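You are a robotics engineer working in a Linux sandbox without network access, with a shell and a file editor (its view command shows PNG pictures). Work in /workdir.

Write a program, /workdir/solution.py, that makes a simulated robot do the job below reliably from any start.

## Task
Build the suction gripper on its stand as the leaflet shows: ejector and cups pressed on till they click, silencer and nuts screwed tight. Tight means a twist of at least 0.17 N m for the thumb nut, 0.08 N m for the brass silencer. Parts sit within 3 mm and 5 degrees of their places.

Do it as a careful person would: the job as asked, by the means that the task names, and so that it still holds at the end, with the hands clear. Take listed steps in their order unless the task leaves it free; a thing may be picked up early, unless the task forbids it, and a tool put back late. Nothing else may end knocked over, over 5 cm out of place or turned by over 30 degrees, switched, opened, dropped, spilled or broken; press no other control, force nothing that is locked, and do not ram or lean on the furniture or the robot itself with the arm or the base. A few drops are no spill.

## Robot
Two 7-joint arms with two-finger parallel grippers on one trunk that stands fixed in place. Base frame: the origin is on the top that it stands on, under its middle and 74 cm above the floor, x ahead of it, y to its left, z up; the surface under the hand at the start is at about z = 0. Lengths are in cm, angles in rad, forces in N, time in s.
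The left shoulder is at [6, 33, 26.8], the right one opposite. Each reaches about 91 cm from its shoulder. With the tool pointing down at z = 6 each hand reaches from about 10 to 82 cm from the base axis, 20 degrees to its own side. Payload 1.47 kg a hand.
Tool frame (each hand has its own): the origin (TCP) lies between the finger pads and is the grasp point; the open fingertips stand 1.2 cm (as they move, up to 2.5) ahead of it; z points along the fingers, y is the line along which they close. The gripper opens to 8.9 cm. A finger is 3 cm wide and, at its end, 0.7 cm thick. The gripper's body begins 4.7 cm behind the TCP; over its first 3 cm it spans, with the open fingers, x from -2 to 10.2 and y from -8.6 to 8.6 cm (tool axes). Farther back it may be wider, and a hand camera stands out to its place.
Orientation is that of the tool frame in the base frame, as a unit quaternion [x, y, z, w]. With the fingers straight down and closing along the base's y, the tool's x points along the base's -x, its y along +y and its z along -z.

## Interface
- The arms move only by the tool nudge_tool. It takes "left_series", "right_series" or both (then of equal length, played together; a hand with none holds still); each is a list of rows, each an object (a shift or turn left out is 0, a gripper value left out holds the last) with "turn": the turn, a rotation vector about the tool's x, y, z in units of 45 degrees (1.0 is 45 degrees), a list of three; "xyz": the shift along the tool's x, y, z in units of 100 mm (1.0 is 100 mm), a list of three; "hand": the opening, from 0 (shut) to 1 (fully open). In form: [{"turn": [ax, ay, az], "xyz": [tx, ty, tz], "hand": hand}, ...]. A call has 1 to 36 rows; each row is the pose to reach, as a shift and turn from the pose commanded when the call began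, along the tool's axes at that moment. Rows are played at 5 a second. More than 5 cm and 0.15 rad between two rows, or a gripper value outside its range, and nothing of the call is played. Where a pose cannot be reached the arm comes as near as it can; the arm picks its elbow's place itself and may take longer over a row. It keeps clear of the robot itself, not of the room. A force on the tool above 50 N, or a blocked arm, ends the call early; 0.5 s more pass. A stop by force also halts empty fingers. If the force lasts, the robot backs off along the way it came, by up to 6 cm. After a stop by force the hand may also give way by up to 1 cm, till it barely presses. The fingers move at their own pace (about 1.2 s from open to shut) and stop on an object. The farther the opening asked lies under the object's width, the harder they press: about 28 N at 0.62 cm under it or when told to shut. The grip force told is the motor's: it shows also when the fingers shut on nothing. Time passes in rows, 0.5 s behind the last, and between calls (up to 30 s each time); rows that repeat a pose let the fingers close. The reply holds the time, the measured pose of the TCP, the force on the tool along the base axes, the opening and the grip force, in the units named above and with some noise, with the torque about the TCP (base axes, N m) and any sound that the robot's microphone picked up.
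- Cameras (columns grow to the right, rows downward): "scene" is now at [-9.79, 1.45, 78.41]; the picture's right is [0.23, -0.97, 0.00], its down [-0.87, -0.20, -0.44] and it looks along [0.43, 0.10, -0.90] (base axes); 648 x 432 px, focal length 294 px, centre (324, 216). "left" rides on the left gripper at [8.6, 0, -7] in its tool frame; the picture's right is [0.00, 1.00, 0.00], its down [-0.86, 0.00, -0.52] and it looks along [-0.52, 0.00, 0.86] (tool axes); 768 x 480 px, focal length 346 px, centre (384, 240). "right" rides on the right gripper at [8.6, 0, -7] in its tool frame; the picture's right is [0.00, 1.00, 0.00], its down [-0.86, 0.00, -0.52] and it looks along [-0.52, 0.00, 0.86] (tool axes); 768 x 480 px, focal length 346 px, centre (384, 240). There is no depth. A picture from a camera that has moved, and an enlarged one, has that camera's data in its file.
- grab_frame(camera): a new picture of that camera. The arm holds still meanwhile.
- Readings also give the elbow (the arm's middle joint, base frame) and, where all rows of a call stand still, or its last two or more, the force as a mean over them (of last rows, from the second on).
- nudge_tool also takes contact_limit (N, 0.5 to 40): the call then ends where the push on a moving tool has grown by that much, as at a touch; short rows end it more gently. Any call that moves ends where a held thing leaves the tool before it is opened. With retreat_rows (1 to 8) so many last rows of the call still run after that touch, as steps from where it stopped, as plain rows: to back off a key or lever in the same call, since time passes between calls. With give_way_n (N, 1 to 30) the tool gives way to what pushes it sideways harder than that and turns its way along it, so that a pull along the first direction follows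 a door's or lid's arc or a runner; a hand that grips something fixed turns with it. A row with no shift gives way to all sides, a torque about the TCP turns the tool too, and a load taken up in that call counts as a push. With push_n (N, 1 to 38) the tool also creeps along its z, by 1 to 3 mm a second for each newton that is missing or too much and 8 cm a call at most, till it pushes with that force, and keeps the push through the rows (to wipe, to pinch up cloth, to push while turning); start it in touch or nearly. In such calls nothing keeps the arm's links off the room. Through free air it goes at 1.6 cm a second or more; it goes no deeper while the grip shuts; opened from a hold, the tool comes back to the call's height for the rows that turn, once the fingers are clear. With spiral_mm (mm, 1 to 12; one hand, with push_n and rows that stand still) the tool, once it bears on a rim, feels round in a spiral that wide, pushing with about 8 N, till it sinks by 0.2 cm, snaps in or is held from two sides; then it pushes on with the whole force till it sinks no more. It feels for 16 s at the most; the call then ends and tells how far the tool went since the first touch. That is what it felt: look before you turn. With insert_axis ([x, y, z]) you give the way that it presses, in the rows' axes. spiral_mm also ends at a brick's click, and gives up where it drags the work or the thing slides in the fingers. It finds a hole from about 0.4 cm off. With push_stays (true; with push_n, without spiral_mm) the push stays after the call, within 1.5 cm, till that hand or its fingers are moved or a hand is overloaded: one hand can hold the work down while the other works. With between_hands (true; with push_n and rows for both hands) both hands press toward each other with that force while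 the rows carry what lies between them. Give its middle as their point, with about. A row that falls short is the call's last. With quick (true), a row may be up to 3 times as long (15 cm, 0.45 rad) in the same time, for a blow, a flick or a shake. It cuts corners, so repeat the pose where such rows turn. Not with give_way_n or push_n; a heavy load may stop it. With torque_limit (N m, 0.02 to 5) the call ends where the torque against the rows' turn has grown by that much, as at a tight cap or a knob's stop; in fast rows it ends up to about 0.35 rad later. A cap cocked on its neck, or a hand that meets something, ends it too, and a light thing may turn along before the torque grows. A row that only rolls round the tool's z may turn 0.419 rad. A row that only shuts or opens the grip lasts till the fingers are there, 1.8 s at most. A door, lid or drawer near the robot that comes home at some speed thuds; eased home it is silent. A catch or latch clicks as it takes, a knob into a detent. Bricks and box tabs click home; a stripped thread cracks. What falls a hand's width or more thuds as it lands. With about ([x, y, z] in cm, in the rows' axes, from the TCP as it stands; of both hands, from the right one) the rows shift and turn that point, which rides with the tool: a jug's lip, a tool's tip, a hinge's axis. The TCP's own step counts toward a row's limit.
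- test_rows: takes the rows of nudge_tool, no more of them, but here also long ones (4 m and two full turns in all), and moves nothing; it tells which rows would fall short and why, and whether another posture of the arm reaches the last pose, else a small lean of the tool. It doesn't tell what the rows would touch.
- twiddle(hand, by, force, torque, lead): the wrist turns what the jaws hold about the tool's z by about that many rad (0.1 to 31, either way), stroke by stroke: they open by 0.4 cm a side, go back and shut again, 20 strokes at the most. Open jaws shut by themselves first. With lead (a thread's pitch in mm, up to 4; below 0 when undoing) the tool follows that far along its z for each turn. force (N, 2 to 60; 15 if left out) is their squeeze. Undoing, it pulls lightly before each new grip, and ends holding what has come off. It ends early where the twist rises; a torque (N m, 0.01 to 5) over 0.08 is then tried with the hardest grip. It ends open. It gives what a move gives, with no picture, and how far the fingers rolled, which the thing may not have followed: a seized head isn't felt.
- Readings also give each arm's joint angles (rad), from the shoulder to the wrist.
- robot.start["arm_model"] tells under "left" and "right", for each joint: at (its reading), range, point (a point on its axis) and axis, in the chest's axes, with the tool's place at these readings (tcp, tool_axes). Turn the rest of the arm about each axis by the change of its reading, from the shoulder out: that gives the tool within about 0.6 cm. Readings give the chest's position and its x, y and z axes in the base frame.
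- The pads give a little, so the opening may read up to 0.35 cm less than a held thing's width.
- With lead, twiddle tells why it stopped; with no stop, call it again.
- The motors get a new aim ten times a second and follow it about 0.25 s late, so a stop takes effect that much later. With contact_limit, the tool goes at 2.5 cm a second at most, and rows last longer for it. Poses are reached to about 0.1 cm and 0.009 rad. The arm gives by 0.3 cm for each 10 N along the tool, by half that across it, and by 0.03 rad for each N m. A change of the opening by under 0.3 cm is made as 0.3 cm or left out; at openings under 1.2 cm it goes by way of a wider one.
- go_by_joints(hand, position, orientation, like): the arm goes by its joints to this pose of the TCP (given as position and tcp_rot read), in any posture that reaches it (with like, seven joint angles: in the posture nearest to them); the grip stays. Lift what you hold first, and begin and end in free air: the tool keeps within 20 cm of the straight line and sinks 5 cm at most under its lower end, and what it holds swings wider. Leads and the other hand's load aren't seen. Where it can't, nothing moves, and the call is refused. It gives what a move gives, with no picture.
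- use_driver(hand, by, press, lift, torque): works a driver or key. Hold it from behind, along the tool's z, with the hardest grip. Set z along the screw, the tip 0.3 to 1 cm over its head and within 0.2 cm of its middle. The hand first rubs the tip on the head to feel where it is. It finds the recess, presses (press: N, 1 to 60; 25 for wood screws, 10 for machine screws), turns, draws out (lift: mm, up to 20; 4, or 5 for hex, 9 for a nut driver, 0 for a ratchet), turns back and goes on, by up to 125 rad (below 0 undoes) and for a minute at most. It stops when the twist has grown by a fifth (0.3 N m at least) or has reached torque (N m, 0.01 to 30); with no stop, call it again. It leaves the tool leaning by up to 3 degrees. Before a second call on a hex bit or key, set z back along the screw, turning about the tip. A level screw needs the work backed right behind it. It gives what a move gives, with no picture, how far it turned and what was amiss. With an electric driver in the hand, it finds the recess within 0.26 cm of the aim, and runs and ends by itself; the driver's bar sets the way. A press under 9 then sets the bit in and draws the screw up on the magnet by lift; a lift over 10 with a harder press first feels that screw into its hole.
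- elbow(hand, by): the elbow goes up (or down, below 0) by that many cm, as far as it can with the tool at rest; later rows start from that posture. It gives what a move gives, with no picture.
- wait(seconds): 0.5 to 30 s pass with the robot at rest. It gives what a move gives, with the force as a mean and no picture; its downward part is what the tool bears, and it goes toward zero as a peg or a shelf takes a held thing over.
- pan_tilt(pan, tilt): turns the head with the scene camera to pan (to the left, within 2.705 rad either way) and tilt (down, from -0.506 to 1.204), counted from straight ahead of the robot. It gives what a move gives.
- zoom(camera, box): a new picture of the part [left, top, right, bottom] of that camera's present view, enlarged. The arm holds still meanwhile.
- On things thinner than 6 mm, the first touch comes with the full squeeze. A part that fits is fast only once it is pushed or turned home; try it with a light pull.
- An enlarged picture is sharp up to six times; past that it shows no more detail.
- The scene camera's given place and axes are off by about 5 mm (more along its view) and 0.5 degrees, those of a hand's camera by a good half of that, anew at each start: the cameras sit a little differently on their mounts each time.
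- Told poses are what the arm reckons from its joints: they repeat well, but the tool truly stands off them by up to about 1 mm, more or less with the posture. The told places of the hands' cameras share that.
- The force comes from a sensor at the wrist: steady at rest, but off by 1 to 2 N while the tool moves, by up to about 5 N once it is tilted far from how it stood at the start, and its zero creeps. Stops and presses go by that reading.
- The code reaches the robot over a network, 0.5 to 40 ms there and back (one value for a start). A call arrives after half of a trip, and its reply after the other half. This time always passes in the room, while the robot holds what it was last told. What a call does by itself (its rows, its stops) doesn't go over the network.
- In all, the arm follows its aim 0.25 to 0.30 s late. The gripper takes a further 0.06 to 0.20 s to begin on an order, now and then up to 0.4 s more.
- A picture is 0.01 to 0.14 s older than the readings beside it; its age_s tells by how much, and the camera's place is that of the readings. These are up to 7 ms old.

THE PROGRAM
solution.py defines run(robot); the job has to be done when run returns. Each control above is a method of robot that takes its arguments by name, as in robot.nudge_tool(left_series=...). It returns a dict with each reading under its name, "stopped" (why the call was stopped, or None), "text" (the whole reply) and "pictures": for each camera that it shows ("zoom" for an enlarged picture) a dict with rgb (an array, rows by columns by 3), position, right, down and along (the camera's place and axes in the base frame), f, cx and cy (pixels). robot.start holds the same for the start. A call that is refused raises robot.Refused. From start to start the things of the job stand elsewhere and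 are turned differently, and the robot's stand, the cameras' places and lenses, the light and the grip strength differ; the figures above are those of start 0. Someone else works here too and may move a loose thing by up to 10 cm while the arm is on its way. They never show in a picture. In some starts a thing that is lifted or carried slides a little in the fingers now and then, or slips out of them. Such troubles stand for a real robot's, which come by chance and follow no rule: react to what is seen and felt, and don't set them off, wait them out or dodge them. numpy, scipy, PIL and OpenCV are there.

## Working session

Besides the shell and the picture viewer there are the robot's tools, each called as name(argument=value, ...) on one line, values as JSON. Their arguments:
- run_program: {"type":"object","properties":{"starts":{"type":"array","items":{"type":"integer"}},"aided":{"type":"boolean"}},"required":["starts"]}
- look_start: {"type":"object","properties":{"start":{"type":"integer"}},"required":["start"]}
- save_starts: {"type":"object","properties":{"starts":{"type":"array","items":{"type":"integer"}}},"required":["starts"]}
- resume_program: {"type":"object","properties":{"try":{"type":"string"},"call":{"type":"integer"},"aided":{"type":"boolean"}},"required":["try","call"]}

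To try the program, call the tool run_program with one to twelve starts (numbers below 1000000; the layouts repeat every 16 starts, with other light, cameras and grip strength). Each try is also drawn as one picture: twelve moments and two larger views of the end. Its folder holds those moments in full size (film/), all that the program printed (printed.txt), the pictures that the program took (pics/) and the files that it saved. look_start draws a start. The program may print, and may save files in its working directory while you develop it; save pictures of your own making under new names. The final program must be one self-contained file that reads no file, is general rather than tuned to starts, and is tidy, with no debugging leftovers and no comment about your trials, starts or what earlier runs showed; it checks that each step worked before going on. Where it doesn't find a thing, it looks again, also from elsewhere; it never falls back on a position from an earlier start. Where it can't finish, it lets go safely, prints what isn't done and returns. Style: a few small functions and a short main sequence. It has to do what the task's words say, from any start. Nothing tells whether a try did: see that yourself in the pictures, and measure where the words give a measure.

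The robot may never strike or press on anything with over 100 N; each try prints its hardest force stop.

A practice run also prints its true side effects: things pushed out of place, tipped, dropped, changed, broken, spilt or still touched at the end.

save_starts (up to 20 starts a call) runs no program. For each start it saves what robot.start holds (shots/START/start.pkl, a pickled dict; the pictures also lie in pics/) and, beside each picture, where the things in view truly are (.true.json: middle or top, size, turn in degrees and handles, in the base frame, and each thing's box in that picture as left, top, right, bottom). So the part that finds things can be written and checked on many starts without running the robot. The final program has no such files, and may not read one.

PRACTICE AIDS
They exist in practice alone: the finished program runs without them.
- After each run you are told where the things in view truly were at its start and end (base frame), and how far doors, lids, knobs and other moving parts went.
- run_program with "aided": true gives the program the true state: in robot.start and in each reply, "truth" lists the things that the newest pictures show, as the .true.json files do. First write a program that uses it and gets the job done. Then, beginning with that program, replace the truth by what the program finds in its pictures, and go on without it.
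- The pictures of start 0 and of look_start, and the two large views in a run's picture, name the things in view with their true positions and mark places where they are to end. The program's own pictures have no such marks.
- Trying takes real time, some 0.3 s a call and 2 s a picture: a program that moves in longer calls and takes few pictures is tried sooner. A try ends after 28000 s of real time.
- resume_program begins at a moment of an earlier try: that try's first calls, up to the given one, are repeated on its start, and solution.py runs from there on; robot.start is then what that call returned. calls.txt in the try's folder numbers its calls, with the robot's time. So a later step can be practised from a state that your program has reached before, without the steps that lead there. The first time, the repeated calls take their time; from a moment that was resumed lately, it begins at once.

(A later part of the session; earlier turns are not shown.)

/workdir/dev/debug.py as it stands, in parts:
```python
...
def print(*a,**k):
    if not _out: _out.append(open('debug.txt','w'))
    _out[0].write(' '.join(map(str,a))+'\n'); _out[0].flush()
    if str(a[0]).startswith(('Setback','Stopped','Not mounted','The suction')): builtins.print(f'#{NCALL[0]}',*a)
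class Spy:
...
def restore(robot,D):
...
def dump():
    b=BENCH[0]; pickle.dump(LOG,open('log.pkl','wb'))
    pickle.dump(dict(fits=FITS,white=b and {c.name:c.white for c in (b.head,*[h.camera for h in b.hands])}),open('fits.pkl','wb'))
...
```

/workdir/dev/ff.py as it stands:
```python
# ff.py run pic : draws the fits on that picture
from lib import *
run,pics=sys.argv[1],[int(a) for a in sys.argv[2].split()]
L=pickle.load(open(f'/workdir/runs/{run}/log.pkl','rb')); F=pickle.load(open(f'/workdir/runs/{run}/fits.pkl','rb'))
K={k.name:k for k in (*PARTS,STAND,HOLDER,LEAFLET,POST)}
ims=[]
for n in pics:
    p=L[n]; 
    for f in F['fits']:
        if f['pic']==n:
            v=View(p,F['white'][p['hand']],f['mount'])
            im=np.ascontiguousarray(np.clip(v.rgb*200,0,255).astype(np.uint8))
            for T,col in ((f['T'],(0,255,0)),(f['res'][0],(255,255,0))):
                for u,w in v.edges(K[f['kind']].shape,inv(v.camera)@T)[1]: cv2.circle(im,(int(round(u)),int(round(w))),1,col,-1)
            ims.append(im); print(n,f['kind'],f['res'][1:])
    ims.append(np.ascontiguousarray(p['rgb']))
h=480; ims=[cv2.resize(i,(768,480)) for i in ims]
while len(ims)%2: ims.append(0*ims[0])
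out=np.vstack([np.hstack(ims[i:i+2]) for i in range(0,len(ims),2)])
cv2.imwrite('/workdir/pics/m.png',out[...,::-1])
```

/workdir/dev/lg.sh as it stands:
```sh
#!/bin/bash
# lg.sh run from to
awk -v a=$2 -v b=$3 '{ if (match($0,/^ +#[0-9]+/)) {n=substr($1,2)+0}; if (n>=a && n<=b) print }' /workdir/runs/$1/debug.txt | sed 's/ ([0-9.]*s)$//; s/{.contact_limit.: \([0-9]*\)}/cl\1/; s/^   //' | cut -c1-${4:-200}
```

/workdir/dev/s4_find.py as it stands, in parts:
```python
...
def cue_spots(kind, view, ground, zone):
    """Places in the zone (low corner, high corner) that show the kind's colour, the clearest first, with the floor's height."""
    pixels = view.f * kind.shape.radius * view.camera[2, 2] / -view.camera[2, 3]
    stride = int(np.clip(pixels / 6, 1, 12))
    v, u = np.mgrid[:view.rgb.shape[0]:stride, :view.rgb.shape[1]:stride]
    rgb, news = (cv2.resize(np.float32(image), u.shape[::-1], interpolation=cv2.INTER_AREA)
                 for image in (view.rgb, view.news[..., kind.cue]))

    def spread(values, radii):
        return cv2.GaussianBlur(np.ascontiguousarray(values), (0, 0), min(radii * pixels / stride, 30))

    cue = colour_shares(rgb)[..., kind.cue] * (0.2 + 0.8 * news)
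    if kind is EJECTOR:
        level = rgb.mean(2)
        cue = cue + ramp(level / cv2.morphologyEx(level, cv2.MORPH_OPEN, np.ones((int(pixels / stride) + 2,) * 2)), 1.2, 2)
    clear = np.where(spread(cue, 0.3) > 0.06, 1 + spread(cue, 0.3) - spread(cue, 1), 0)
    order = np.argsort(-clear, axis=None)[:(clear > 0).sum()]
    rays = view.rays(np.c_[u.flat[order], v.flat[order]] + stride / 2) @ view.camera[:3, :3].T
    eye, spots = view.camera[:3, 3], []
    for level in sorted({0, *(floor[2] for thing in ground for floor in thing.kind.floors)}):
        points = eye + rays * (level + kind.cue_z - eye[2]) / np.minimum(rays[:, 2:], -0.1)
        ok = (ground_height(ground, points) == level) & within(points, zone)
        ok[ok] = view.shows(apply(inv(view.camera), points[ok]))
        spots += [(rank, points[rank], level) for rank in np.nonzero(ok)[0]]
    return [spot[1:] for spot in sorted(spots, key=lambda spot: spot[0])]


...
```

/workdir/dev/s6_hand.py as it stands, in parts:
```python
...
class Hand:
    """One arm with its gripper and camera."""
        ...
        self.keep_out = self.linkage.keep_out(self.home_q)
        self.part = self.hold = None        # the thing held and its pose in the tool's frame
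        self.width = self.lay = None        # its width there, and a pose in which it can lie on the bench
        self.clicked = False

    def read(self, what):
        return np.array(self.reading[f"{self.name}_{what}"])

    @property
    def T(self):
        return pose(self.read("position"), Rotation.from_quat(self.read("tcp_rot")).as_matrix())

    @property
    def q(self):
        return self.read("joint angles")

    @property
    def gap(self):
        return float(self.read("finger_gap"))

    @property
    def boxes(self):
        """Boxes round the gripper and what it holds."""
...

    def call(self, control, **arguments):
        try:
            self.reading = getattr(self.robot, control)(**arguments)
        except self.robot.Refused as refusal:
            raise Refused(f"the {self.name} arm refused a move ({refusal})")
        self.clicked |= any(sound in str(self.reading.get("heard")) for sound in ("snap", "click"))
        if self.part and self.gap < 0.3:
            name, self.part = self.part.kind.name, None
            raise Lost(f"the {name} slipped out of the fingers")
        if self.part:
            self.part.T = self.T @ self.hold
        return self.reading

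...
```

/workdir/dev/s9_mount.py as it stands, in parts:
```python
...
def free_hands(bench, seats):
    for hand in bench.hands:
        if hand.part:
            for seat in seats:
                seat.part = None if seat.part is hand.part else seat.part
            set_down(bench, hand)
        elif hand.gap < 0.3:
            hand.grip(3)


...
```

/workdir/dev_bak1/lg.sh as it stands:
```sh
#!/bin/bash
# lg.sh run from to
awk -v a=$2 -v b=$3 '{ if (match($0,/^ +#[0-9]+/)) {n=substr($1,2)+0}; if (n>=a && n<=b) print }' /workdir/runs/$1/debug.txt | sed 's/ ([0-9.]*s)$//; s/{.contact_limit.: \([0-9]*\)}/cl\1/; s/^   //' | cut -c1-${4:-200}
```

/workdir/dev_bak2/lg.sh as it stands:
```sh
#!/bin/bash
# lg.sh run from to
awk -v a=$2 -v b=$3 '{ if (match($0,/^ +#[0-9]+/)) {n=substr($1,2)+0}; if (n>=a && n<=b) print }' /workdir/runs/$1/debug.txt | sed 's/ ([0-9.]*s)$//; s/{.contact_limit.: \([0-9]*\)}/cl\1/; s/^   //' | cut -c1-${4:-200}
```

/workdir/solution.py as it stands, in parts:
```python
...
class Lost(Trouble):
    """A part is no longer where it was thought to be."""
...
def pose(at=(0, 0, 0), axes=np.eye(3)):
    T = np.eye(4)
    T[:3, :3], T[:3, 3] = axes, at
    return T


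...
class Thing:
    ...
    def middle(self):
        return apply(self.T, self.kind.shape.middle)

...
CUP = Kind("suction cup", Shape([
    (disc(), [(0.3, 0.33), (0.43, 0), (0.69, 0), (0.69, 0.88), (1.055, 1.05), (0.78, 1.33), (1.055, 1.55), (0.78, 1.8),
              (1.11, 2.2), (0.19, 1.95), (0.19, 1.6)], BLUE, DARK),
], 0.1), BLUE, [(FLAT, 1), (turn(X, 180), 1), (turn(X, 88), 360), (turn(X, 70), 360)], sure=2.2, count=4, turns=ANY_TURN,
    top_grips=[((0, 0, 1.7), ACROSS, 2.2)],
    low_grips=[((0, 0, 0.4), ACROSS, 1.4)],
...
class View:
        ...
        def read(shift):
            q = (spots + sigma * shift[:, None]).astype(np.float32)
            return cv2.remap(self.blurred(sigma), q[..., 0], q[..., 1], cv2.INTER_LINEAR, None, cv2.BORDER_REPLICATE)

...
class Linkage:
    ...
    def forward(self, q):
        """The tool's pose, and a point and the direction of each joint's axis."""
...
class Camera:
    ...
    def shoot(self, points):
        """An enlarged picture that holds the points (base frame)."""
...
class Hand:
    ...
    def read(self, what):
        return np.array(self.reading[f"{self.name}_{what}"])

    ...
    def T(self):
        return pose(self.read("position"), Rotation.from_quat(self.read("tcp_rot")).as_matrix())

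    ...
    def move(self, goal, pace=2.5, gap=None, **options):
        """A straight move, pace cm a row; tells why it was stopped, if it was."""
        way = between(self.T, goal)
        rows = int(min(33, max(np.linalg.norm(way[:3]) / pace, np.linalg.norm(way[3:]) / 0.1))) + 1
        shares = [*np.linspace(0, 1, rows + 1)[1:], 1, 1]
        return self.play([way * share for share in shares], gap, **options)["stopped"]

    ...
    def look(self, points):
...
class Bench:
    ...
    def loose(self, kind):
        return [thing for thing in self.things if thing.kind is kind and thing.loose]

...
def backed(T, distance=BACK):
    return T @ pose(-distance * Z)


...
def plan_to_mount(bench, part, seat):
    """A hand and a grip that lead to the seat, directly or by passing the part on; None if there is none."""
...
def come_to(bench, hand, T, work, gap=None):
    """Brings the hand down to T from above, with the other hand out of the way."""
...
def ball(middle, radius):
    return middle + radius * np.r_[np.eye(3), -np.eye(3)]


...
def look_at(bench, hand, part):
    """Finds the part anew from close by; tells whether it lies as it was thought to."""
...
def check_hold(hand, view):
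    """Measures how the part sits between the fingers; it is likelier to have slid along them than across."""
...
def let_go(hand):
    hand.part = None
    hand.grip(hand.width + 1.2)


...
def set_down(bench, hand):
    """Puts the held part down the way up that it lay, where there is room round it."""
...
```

```bash
cd /workdir/dev; OMP_NUM_THREADS=1 python3 ff.py 024_start54 "5 23"; ./lg.sh 024_start54 353 357 120; grep -h "gap [01]\.[0-9]*/2[3-6]\." ../runs/02[012]*/debug.txt | grep -v "gap 0.0/" | cut -c1-120 | head -20
```

```text
5 suction cup (np.float64(0.0741413160677693), np.float64(-2.3079001632304355))
23 suction cup (np.float64(0.10549379109403856), np.float64(-1.0100233281974027))
#353 1171s nudge l cl5 p[20.46, 3.42, 3.8] F[0.6, -0.2, -0.2] gap 3.8/0.2  
#354 1173s nudge l  p[20.45, 3.42, 3.84] F[0.3, 0.0, 1.2] gap 1.47/27.7  
#355 1176s nudge l  p[20.51, 3.34, 19.33] F[0.6, -0.1, -0.1] gap 0.64/26.5  
#356 1178s go_by l  p[29.98, -1.52, 19.29] F[0.4, -0.1, -0.2] gap 0.64/25.9  
#357 1180s nudge l cl8 p[29.94, -1.44, 16.7] F[0.6, -0.2, -0.3] gap 0.64/26.6  
check_hold TROUBLE the suction cup sits askew in the fingers
Setback: the suction cup sits askew in the fingers.
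   #204 713s nudge l {'contact_limit': 8} p[44.94, 29.94, 6.62] F[0.4, 0.4, -0.7] gap 1.12/25.3  
   #205 718s nudge l {'contact_limit': 3} p[45.03, 29.96, 3.35] F[0.6, 0.4, -0.5] gap 1.12/25.6  
   #163 556s nudge r  p[36.47, -22.63, 19.24] F[0.0, 0.3, -0.5] gap 0.03/23.3  
   #409 1570s nudge r {'contact_limit': 8} p[33.12, -39.02, 6.65] F[-0.1, -0.1, -0.7] gap 1.12/25.3  
   #410 1574s nudge r {'contact_limit': 3} p[33.08, -39.05, 3.39] F[-0.1, -0.4, -0.6] gap 1.12/25.1  
   #510 1987s nudge r  p[32.98, -27.0, 19.18] F[-0.1, -0.5, -0.9] gap 0.64/26.8  
   #511 1988s go_by r  p[33.0, -39.08, 19.13] F[0.1, -0.5, -1.2] gap 0.64/26.2  
   #512 1994s nudge r {'contact_limit': 8} p[32.96, -39.04, 6.69] F[-0.2, -0.6, -0.9] gap 0.64/25.5  
   #513 1999s nudge r {'contact_limit': 3} p[33.01, -39.05, 3.33] F[0.0, -0.5, -1.0] gap 0.64/25.7  
```

View /workdir/pics/m.png

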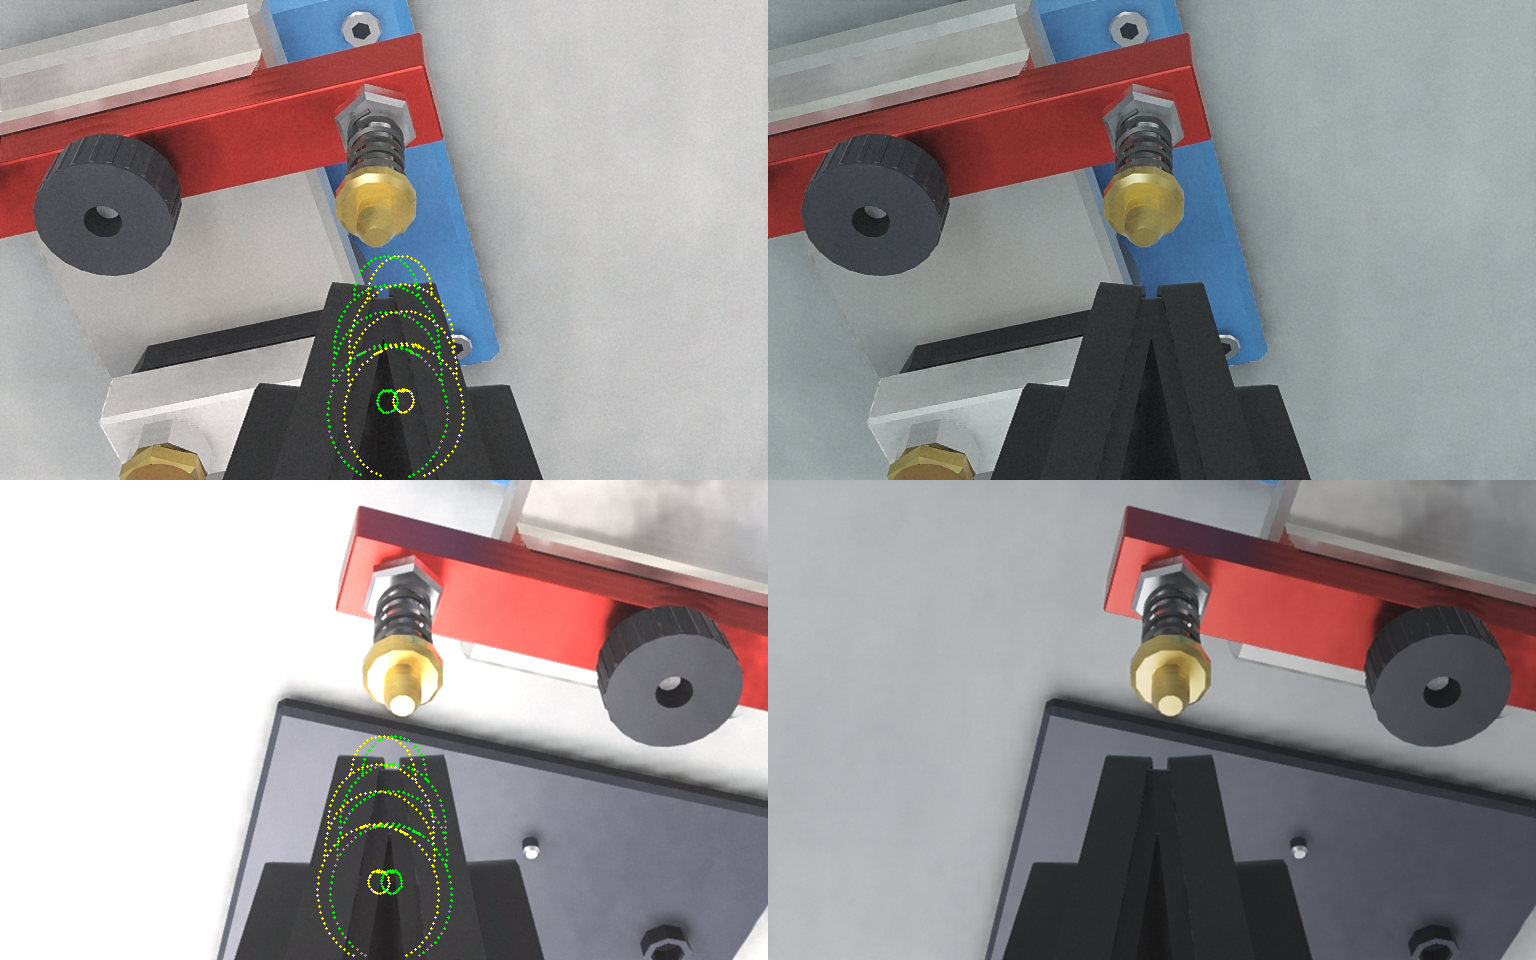

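```bash
cd /workdir/dev; cat > xc.py <<'EOF'

def run(robot):
    robot=Spy(robot)
    try:
        bench,seats=restore(robot,pickle.load(open('/workdir/runs/022_start54/state_240.pkl','rb'))); BENCH[0]=bench
        part=bench.loose(CUP)[0]
        hand,grip=plan_to_mount(bench,part,seats[9])
        come_to(bench, hand, backed(part.T @ grip.tool), part.T @ grip.tool, grip.width + 3)
        for ask in (1.8,1.6,1.5,1.5,1.3,1.3,1.1,0):
            look_at(bench,hand,part); T=part.T@grip.tool
            hand.move(backed(T,5),gap=3.8); hand.move(T,contact_limit=5); hand.grip(ask)
            out=[(hand.gap,float(hand.read('finger_force')))]
            hand.move(pose(12*Z)@T,pace=1.5); out.append((hand.gap,float(hand.read('finger_force'))))
            hand.move(pose((2,2,12))@T,pace=1.5); out.append((hand.gap,float(hand.read('finger_force'))))
            hand.part,hand.hold,hand.width=part,inv(T)@part.T,2.2; part.T=hand.T@hand.hold
            try: check_hold(hand,hand.look(ball(part.middle,2.5)))
            except Trouble: pass
            builtins.print(ask,out,FIT[0])
            hand.move(pose(2*Z)@T); hand.move(pose(-0.3*Z)@T,pace=0.2,contact_limit=3); let_go(hand); hand.move(backed(T),gap=5.2)
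        hand.grip(1.5); builtins.print('empty',hand.gap,hand.read('finger_force'))
    finally: dump()
EOF
cat s[0-9]_*.py debug.py xc.py > ../solution.py
```

```text
(no output)
```

resume_program(try="022_start54", call=240)

```text
start 54: the program crashed; ended at 1008 s after 38 calls; force stops 3, the hardest at 70 N; side effects: none; picture: runs/025_start54/film.png
truly, at the start (base frame, cm): cup arm middle [21.0, 4.9, 2.6], turned 180.0 degrees; cup arm middle [37.0, 29.0, 2.6], turned -48.0 degrees; thumb nut middle [45.1, 10.5, 0.8], turned -126.0 degrees; suction cup middle [26.1, 17.2, 1.1], turned -129.0 degrees; suction cup middle [44.8, -2.9, 1.1], turned 104.0 degrees; thumb nut middle [40.2, 17.9, 0.8], turned -97.0 degrees; suction cup middle [46.5, 3.2, 1.1], turned 120.0 degrees; suction cup middle [51.5, -12.4, 1.1], turned 54.0 degrees; vacuum ejector middle [51.3, -7.3, 1.1], turned 133.0 degrees; brass silencer middle [39.4, -29.9, 0.8], turned -136.0 degrees; cup holder middle [37.0, -17.5, 0.7], turned -90.0 degrees; leaflet middle [66.3, -2.4, 13.3], turned -91.0 degrees
truly, at the end (base frame, cm): cup arm middle [35.0, 11.4, 8.7], turned -91.0 degrees; cup arm middle [35.1, -1.4, 8.7], turned -90.0 degrees; thumb nut middle [35.0, 11.4, 8.3], turned -136.0 degrees; suction cup middle [40.1, -1.5, 11.8], turned -90.0 degrees; suction cup middle [30.0, 11.4, 11.7], turned 32.0 degrees; thumb nut middle [35.0, -1.4, 8.3], turned -87.0 degrees; suction cup middle [40.0, 11.3, 11.7], turned 146.0 degrees; suction cup middle [53.4, -15.5, 1.0], turned 47.0 degrees; vacuum ejector middle [35.0, 5.0, 7.6], turned -90.0 degrees; brass silencer middle [36.3, 5.0, 9.7], turned -35.0 degrees; leaflet middle [68.5, -2.0,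 13.3], turned -86.0 degrees; cup holder middle [37.0, -17.5, 0.7], turned -90.0 degrees
1.8 [(1.91, 2.7), (1.73, 0.1), (1.73, 0.1)] [-0.02  0.16  0.69] [0.  0.1 0. ] share 0.13 score -1.8 pic 1
1.6 [(2.23, 0.9), (1.61, 0.1), (1.61, 0.0)] [-0.01 -0.15 -0.  ] [-0.  -0.1 -0. ] share 0.07 score -1.9 pic 3
1.5 [(1.52, 0.1), (1.52, 0.0), (1.52, 0.1)] [-0.   -0.15 -0.  ] [0. 0. 0.] share 0.00 score -3.9 pic 5
Traceback (most recent call last):
  File "solution.py", line 1603, in run
    look_at(bench,hand,part); T=part.T@grip.tool
    ~~~~~~~^^^^^^^^^^^^^^^^^
  File "solution.py", line 1540, in w
    try: r=f(*a,**k)
           ~^^^^^^^^
  File "solution.py", line 1205, in look_at
    found = find(kind, [view], bench.ground, middle + np.outer((-1, 1), np.full(3, kind.shape.radius + 1.5)), 4)
  File "solution.py", line 1540, in w
    try: r=f(*a,**k)
           ~^^^^^^^^
  File "solution.py", line 573, in find
    for spot, level in cue_spots(kind, view, ground, zone):
                       ~~~~~~~~~^^^^^^^^^^^^^^^^^^^^^^^^^^
  File "solution.py", line 493, in cue_spots
    clear = np.where(spread(cue, 0.3) > 0.06, 1 + spread(cue, 0.3) - spread(cue, 1), 0)
                     ~~~~~~^^^^^^^^^^
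  File "solution.py", line 487, in spread
    return cv2.GaussianBlur(np.ascontiguousarray(values), (0, 0), min(radii * pixels / stride, 30))
           ~~~~~~~~~~~~~~~~^^^^^^^^^^^^^^^^^^^^^^^^^^^^^^^^^^^^^^^^^^^^^^^^^^^^^^^^^^^^^^^^^^^^^^^^
cv2.error: OpenCV(4.12.0) /io/opencv/modules/imgproc/src/smooth.dispatch.cpp:293: error: (-215:Assertion failed) ksize.width > 0 && ksize.width % 2 == 1 && ksize.height > 0 && ksize.height % 2 == 1 in function 'createGaussianKernels'
```

```bash
cd /workdir/dev; python3 - <<'EOF'
def sub(f,a,b):
    s=open(f).read(); assert s.count(a)==1,(f,a,s.count(a)); open(f,'w').write(s.replace(a,b))
sub('s4_find.py','min(radii * pixels / stride, 30))','np.clip(radii * pixels / stride, 0.3, 30))')
sub('s4_find.py','np.ones((int(pixels / stride) + 2,) * 2)','np.ones((int(abs(pixels) / stride) + 2,) * 2)')
EOF
cat > xc.py <<'EOF'

def run(robot):
    robot=Spy(robot)
    try:
        bench,seats=restore(robot,pickle.load(open('/workdir/runs/022_start54/state_240.pkl','rb'))); BENCH[0]=bench
        part=bench.loose(CUP)[0]
        hand,grip=plan_to_mount(bench,part,seats[9])
        come_to(bench, hand, backed(part.T @ grip.tool), part.T @ grip.tool, grip.width + 3)
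        for ask in (0,0.9,1.2)*8:
            look_at(bench,hand,part); P=part.T.copy(); T=part.T@grip.tool
            if P[2,2]<0.9: builtins.print('tipped'); break
            hand.move(backed(T,5),gap=3.8); hand.move(T,contact_limit=5); hand.grip(ask)
            out=[(hand.gap,float(hand.read('finger_force')))]
            hand.move(pose(15*Z)@T,pace=1.5); out.append((hand.gap,float(hand.read('finger_force'))))
            hand.move(pose((2,2,15))@T,pace=1.5); out.append((hand.gap,float(hand.read('finger_force'))))
            builtins.print(ask,out)
            if out[-1][0]<1.4: hand.look(ball((hand.T@inv(grip.tool))[:3,3],5)); bench.head.shoot(ball((hand.T@inv(grip.tool))[:3,3],5))
            hand.move(pose(2*Z)@T,contact_limit=5); hand.move(pose(-0.3*Z)@T,pace=0.2,contact_limit=3); hand.grip(3.4); hand.move(backed(T),gap=5.2)
    finally: dump()
EOF
cat s[0-9]_*.py debug.py xc.py > ../solution.py
```

```text
(no output)
```

resume_program(try="022_start54", call=240)

```text
start 54: the program ran to its end; ended at 1297 s after 147 calls; force stops 0; side effects: none; picture: runs/026_start54/film.png
truly, at the start (base frame, cm): cup arm middle [21.0, 4.9, 2.6], turned 180.0 degrees; cup arm middle [37.0, 29.0, 2.6], turned -48.0 degrees; thumb nut middle [45.1, 10.5, 0.8], turned -126.0 degrees; suction cup middle [26.1, 17.2, 1.1], turned -129.0 degrees; suction cup middle [44.8, -2.9, 1.1], turned 104.0 degrees; thumb nut middle [40.2, 17.9, 0.8], turned -97.0 degrees; suction cup middle [46.5, 3.2, 1.1], turned 120.0 degrees; suction cup middle [51.5, -12.4, 1.1], turned 54.0 degrees; vacuum ejector middle [51.3, -7.3, 1.1], turned 133.0 degrees; brass silencer middle [39.4, -29.9, 0.8], turned -136.0 degrees; cup holder middle [37.0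, -17.5, 0.7], turned -90.0 degrees; leaflet middle [66.3, -2.4, 13.3], turned -91.0 degrees
truly, at the end (base frame, cm): cup arm middle [35.0, 11.4, 8.7], turned -91.0 degrees; cup arm middle [35.1, -1.4, 8.7], turned -90.0 degrees; thumb nut middle [35.0, 11.4, 8.3], turned -136.0 degrees; suction cup middle [40.1, -1.5, 11.8], turned -90.0 degrees; suction cup middle [30.0, 11.4, 11.7], turned 32.0 degrees; thumb nut middle [35.0, -1.4, 8.3], turned -87.0 degrees; suction cup middle [40.0, 11.3, 11.7], turned 146.0 degrees; suction cup middle [51.2, -11.8, 1.0], turned 46.0 degrees; vacuum ejector middle [35.0, 5.0, 7.6], turned -90.0 degrees; brass silencer middle [36.3, 5.0, 9.7], turned -35.0 degrees; leaflet middle [66.3, -2.4, 13.3], turned -91.0 degrees; cup holder middle [37.0, -17.5, 0.7], turned -90.0 degrees
0 [(1.47, 27.5), (1.47, 27.6), (1.47, 28.1)]
0.9 [(1.47, 27.8), (1.47, 27.8), (1.47, 27.8)]
1.2 [(1.61, 14.7), (1.61, 14.6), (1.61, 14.9)]
0 [(1.47, 27.6), (1.47, 27.9), (1.47, 28.3)]
0.9 [(1.47, 27.8), (1.47, 27.5), (1.47, 27.9)]
1.2 [(1.61, 14.9), (1.61, 15.5), (1.61, 14.8)]
0 [(1.47, 27.9), (1.47, 27.9), (1.47, 27.6)]
0.9 [(1.47, 28.0), (1.47, 27.9), (1.47, 27.8)]
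1.2 [(1.56, 14.7), (1.56, 15.2), (1.56, 15.2)]
0 [(1.47, 27.4), (1.47, 27.9), (1.47, 27.8)]
0.9 [(1.47, 27.8), (1.47, 28.1), (1.47, 27.7)]
1.2 [(1.61, 14.2), (1.61, 13.5), (1.61, 14.4)]
0 [(1.47, 27.9), (1.47, 27.6), (1.47, 28.0)]
0.9 [(1.47, 28.0), (0.87, 5.8), (0.87, 4.6)]
tipped
```

```bash
cd /workdir/dev; python3 - <<'EOF'
import pickle,cv2,numpy as np
L=pickle.load(open('/workdir/runs/026_start54/log.pkl','rb'))
print([(i,p['hand'],p['call']) for i,p in enumerate(L)][-5:])
ims=[cv2.resize(p['rgb'],(768,480)) for p in L[-4:]]
ims=[(255*(i/255.)**0.6).astype(np.uint8) for i in ims]
cv2.imwrite('/workdir/pics/m.png',np.vstack([np.hstack(ims[:2]),np.hstack(ims[2:])])[...,::-1])
EOF
tail -22 ../runs/026_start54/debug.txt | cut -c1-200
```

```text
[(12, 'right', 365), (13, 'right', 375), (14, 'right', 381), (15, 'scene', 382), (16, 'right', 387)]
   #366 1250s nudge r  p[51.9, -12.76, 8.82] F[-0.1, -0.2, -0.3] gap 3.8/0.1  
   #367 1253s nudge r {'contact_limit': 5} p[51.92, -12.72, 3.74] F[-0.2, 0.1, -0.2] gap 3.8/0.0  
   #368 1255s nudge r  p[51.95, -12.72, 3.77] F[0.1, -0.4, 1.1] gap 1.47/27.9  
   #369 1258s nudge r  p[51.92, -12.7, 18.82] F[0.0, 0.1, -0.5] gap 1.47/27.6  
   #370 1260s nudge r  p[53.88, -10.65, 18.75] F[-0.1, -0.2, -0.3] gap 1.47/28.0  
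   #371 1266s nudge r {'contact_limit': 5} p[51.85, -12.78, 5.83] F[0.1, 0.0, -0.2] gap 1.47/28.1  
   #372 1269s nudge r {'contact_limit': 3} p[51.94, -12.74, 3.78] F[-0.6, 0.0, 0.4] gap 1.47/27.7 stopped in row 13 (right hand): TOUCH 
   #373 1271s nudge r  p[51.94, -12.74, 3.77] F[-0.3, 0.0, -0.1] gap 3.36/0.0  
   #374 1272s nudge r  p[51.92, -12.77, 10.8] F[-0.1, 0.1, -0.4] gap 5.15/0.0  
find: suction cup 7.8 [ 51.9 -12.8   1.1] t0 (1.7s)
look_at: True [ 51.91 -12.8   -0.  ] yaw 0.4 tilt 0.1 pic 13 (1.8s)
   #376 1275s nudge r  p[51.89, -12.8, 8.83] F[-0.2, -0.3, -0.3] gap 3.75/0.1  
   #377 1278s nudge r {'contact_limit': 5} p[51.98, -12.69, 3.74] F[-0.2, -0.1, 0.0] gap 3.75/0.0  
   #378 1280s nudge r  p[51.99, -12.7, 3.78] F[-0.1, -0.1, -0.1] gap 1.47/28.0  
   #379 1282s nudge r  p[51.84, -12.74, 11.9] F[-0.2, 0.0, -0.5] gap 0.87/5.8 stopped in row 7 (right hand): the held thing left the tool 
   #380 1284s nudge r  p[53.9, -10.77, 18.85] F[-0.1, -0.3, -0.3] gap 0.87/4.6  
   #383 1290s nudge r {'contact_limit': 5} p[51.87, -12.87, 5.75] F[-0.1, 0.1, -0.1] gap 0.87/4.5  
   #384 1294s nudge r {'contact_limit': 3} p[51.93, -12.84, 3.46] F[-0.2, -0.1, -0.1] gap 0.87/4.9  
   #385 1296s nudge r  p[51.93, -12.84, 3.46] F[-0.2, -0.1, 0.0] gap 3.4/0.0  
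   #386 1297s nudge r  p[51.98, -12.79, 10.83] F[-0.1, -0.4, 0.0] gap 5.2/0.1  
find: suction cup 6.3 [ 51.2 -11.9   1.1] t88 (1.8s)
look_at: False [ 51.97 -12.69   1.03] yaw 45.2 tilt 87.9 pic 16 (1.9s)
```

View /workdir/pics/m.png

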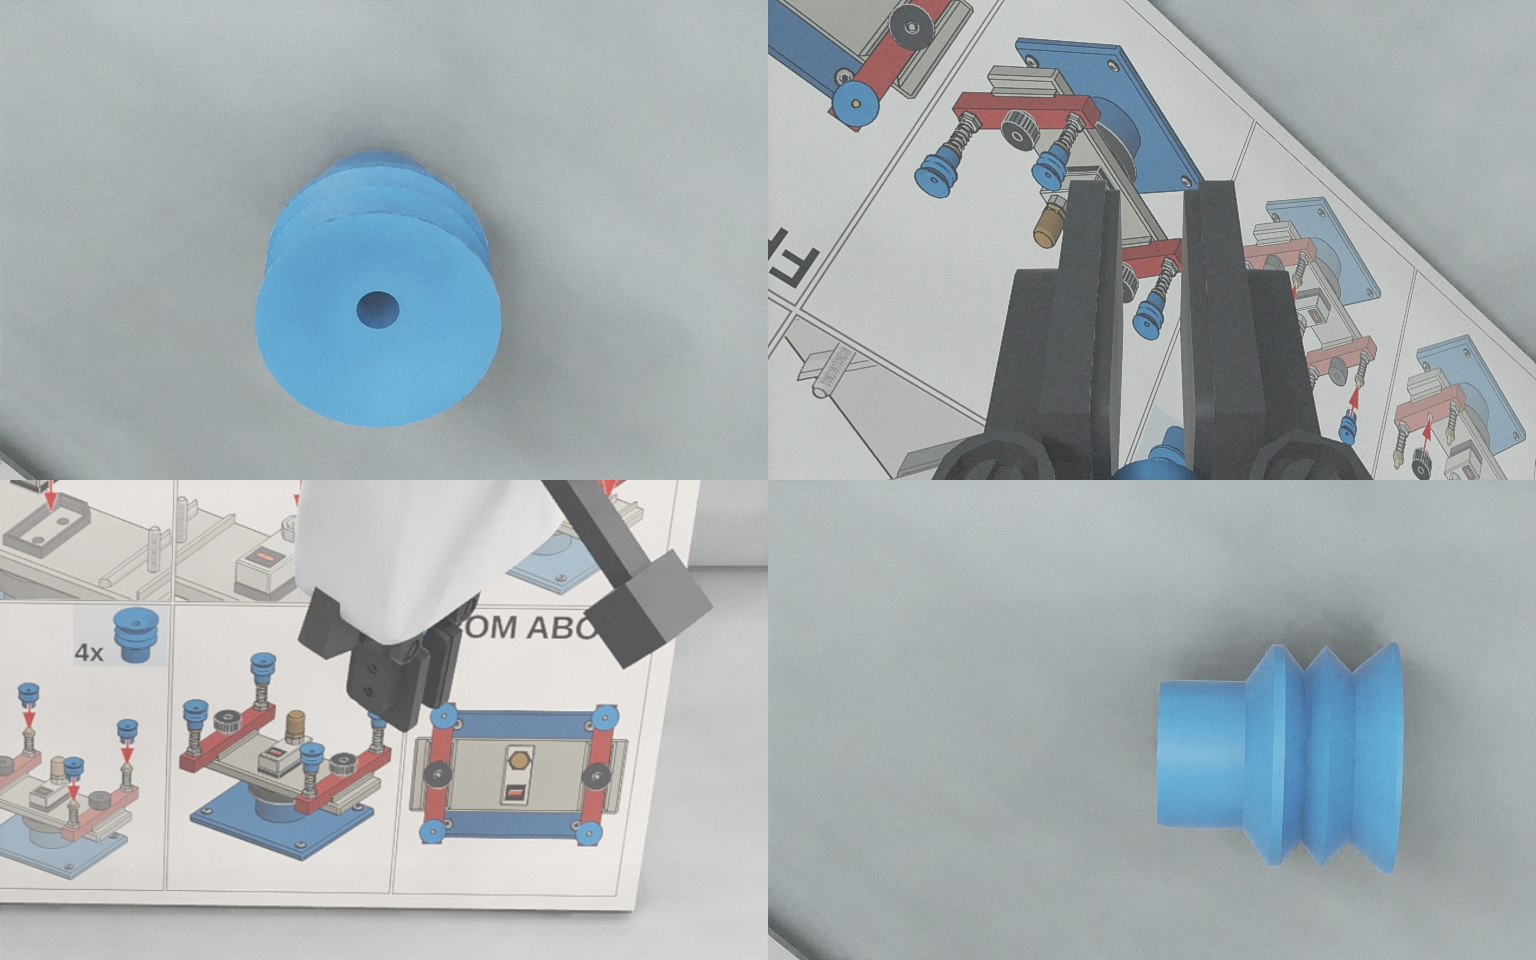

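```bash
cd /workdir/dev; grep -B1 "slipped out" ../runs/02[012]*/debug.txt | grep "#" | sed 's/.*runs.//; s/debug.txt-//' | cut -c1-150
```

```text
021_start32/   #92 253s go_by l  p[32.74, -0.45, 31.02] F[0.0, 0.4, 0.1] gap 0.0/22.3 stopped (left hand): the held thing left the tool heard: thud
021_start34/   #94 234s go_by l  p[22.43, 6.92, 21.18] F[1.0, 0.9, -1.1] gap 0.0/23.0 stopped (left hand): the held thing left the tool 
021_start35/   #163 556s nudge r  p[36.47, -22.63, 19.24] F[0.0, 0.3, -0.5] gap 0.03/23.3  
021_start39/   #46 118s nudge r {'contact_limit': 8} p[33.8, 32.33, 5.82] F[0.2, 0.1, 0.4] gap 0.0/9.5 stopped in row 8 (right hand): the held thing l
021_start39/   #134 413s go_by r  p[35.53, 6.49, 18.79] F[-0.1, 0.1, -0.3] gap 0.0/22.8 stopped (right hand): the held thing left the tool 
022_start62/   #90 233s nudge l  p[34.07, 13.76, 9.23] F[-0.1, -0.2, -0.4] gap 0.0/23.0 stopped in row 5 (left hand): the held thing left the tool 
022_start62/   #147 454s go_by l  p[34.89, 1.38, 18.68] F[0.3, -0.4, -0.4] gap 0.0/22.6 stopped (left hand): the held thing left the tool 
022_start62/   #188 560s nudge l  p[16.44, 8.95, 11.24] F[0.6, -0.3, -0.5] gap 0.0/23.0 stopped in row 6 (left hand): the held thing left the tool 
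022_start62/   #268 906s go_by r  p[44.51, -4.0, 22.03] F[0.6, 0.2, 0.4] gap 0.0/22.7 stopped (right hand): the held thing left the tool heard: thud
```

```bash
cd /workdir/dev; python3 - <<'EOF'
def sub(f,a,b):
    s=open(f).read(); assert s.count(a)==1,(f,a,s.count(a)); open(f,'w').write(s.replace(a,b))
sub('s6_hand.py','''    def call(self, control, **arguments):
        try:''','''    @property
    def shut(self):
        return self.gap < 0.3

    def call(self, control, **arguments):
        was_shut = self.shut
        try:''')
sub('s6_hand.py','''        if self.part and self.gap < 0.3:
            name, self.part = self.part.kind.name, None
            raise Lost(f"the {name} slipped out of the fingers")
''','''        if self.part and self.shut and not was_shut:
            kind = self.part.kind
            self.part = self.part if kind.give else None        # a soft part may be wedged above the pads
            raise Lost(f"the {kind.name} slipped out of the fingers")
''')
sub('s9_mount.py','''        if hand.part:
            for seat in seats:
                seat.part = None if seat.part is hand.part else seat.part
            set_down(bench, hand)
        elif hand.gap < 0.3:
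            hand.grip(3)
''','''        if hand.part:
            for seat in seats:
                seat.part = None if seat.part is hand.part and not hand.shut else seat.part
            set_down(bench, hand)
''')
EOF
cat > chaos.py <<'EOF'

# ---- development only: drops parts on purpose
import os
RNG=np.random.default_rng(int.from_bytes(os.urandom(4),'little')); DROPS={}; P_DROP=0.3
_go=Hand.go
def go(self,T,q):
    part=self.part
    if part and not self.shut and DROPS.get(part.kind.name,0)<(2 if part.kind is CUP else 1) and RNG.random()<P_DROP:
        DROPS[part.kind.name]=DROPS.get(part.kind.name,0)+1
        f=RNG.choice([0,0.5,0.75,0.9,1]); m=self.q+f*(q-self.q)
        if f: _go(self,self.linkage.forward(m)[0],m)
        self.part=None; self.grip(self.width+0.6); self.part=part
        builtins.print(f'#{NCALL[0]} DROP {part.kind.name} at {part.middle.round(0)}')
        self.grip(0)
    return _go(self,T,q)
Hand.go=go
EOF
cat s[0-9]_*.py debug.py chaos.py > ../solution.py
```

```text
(no output)
```

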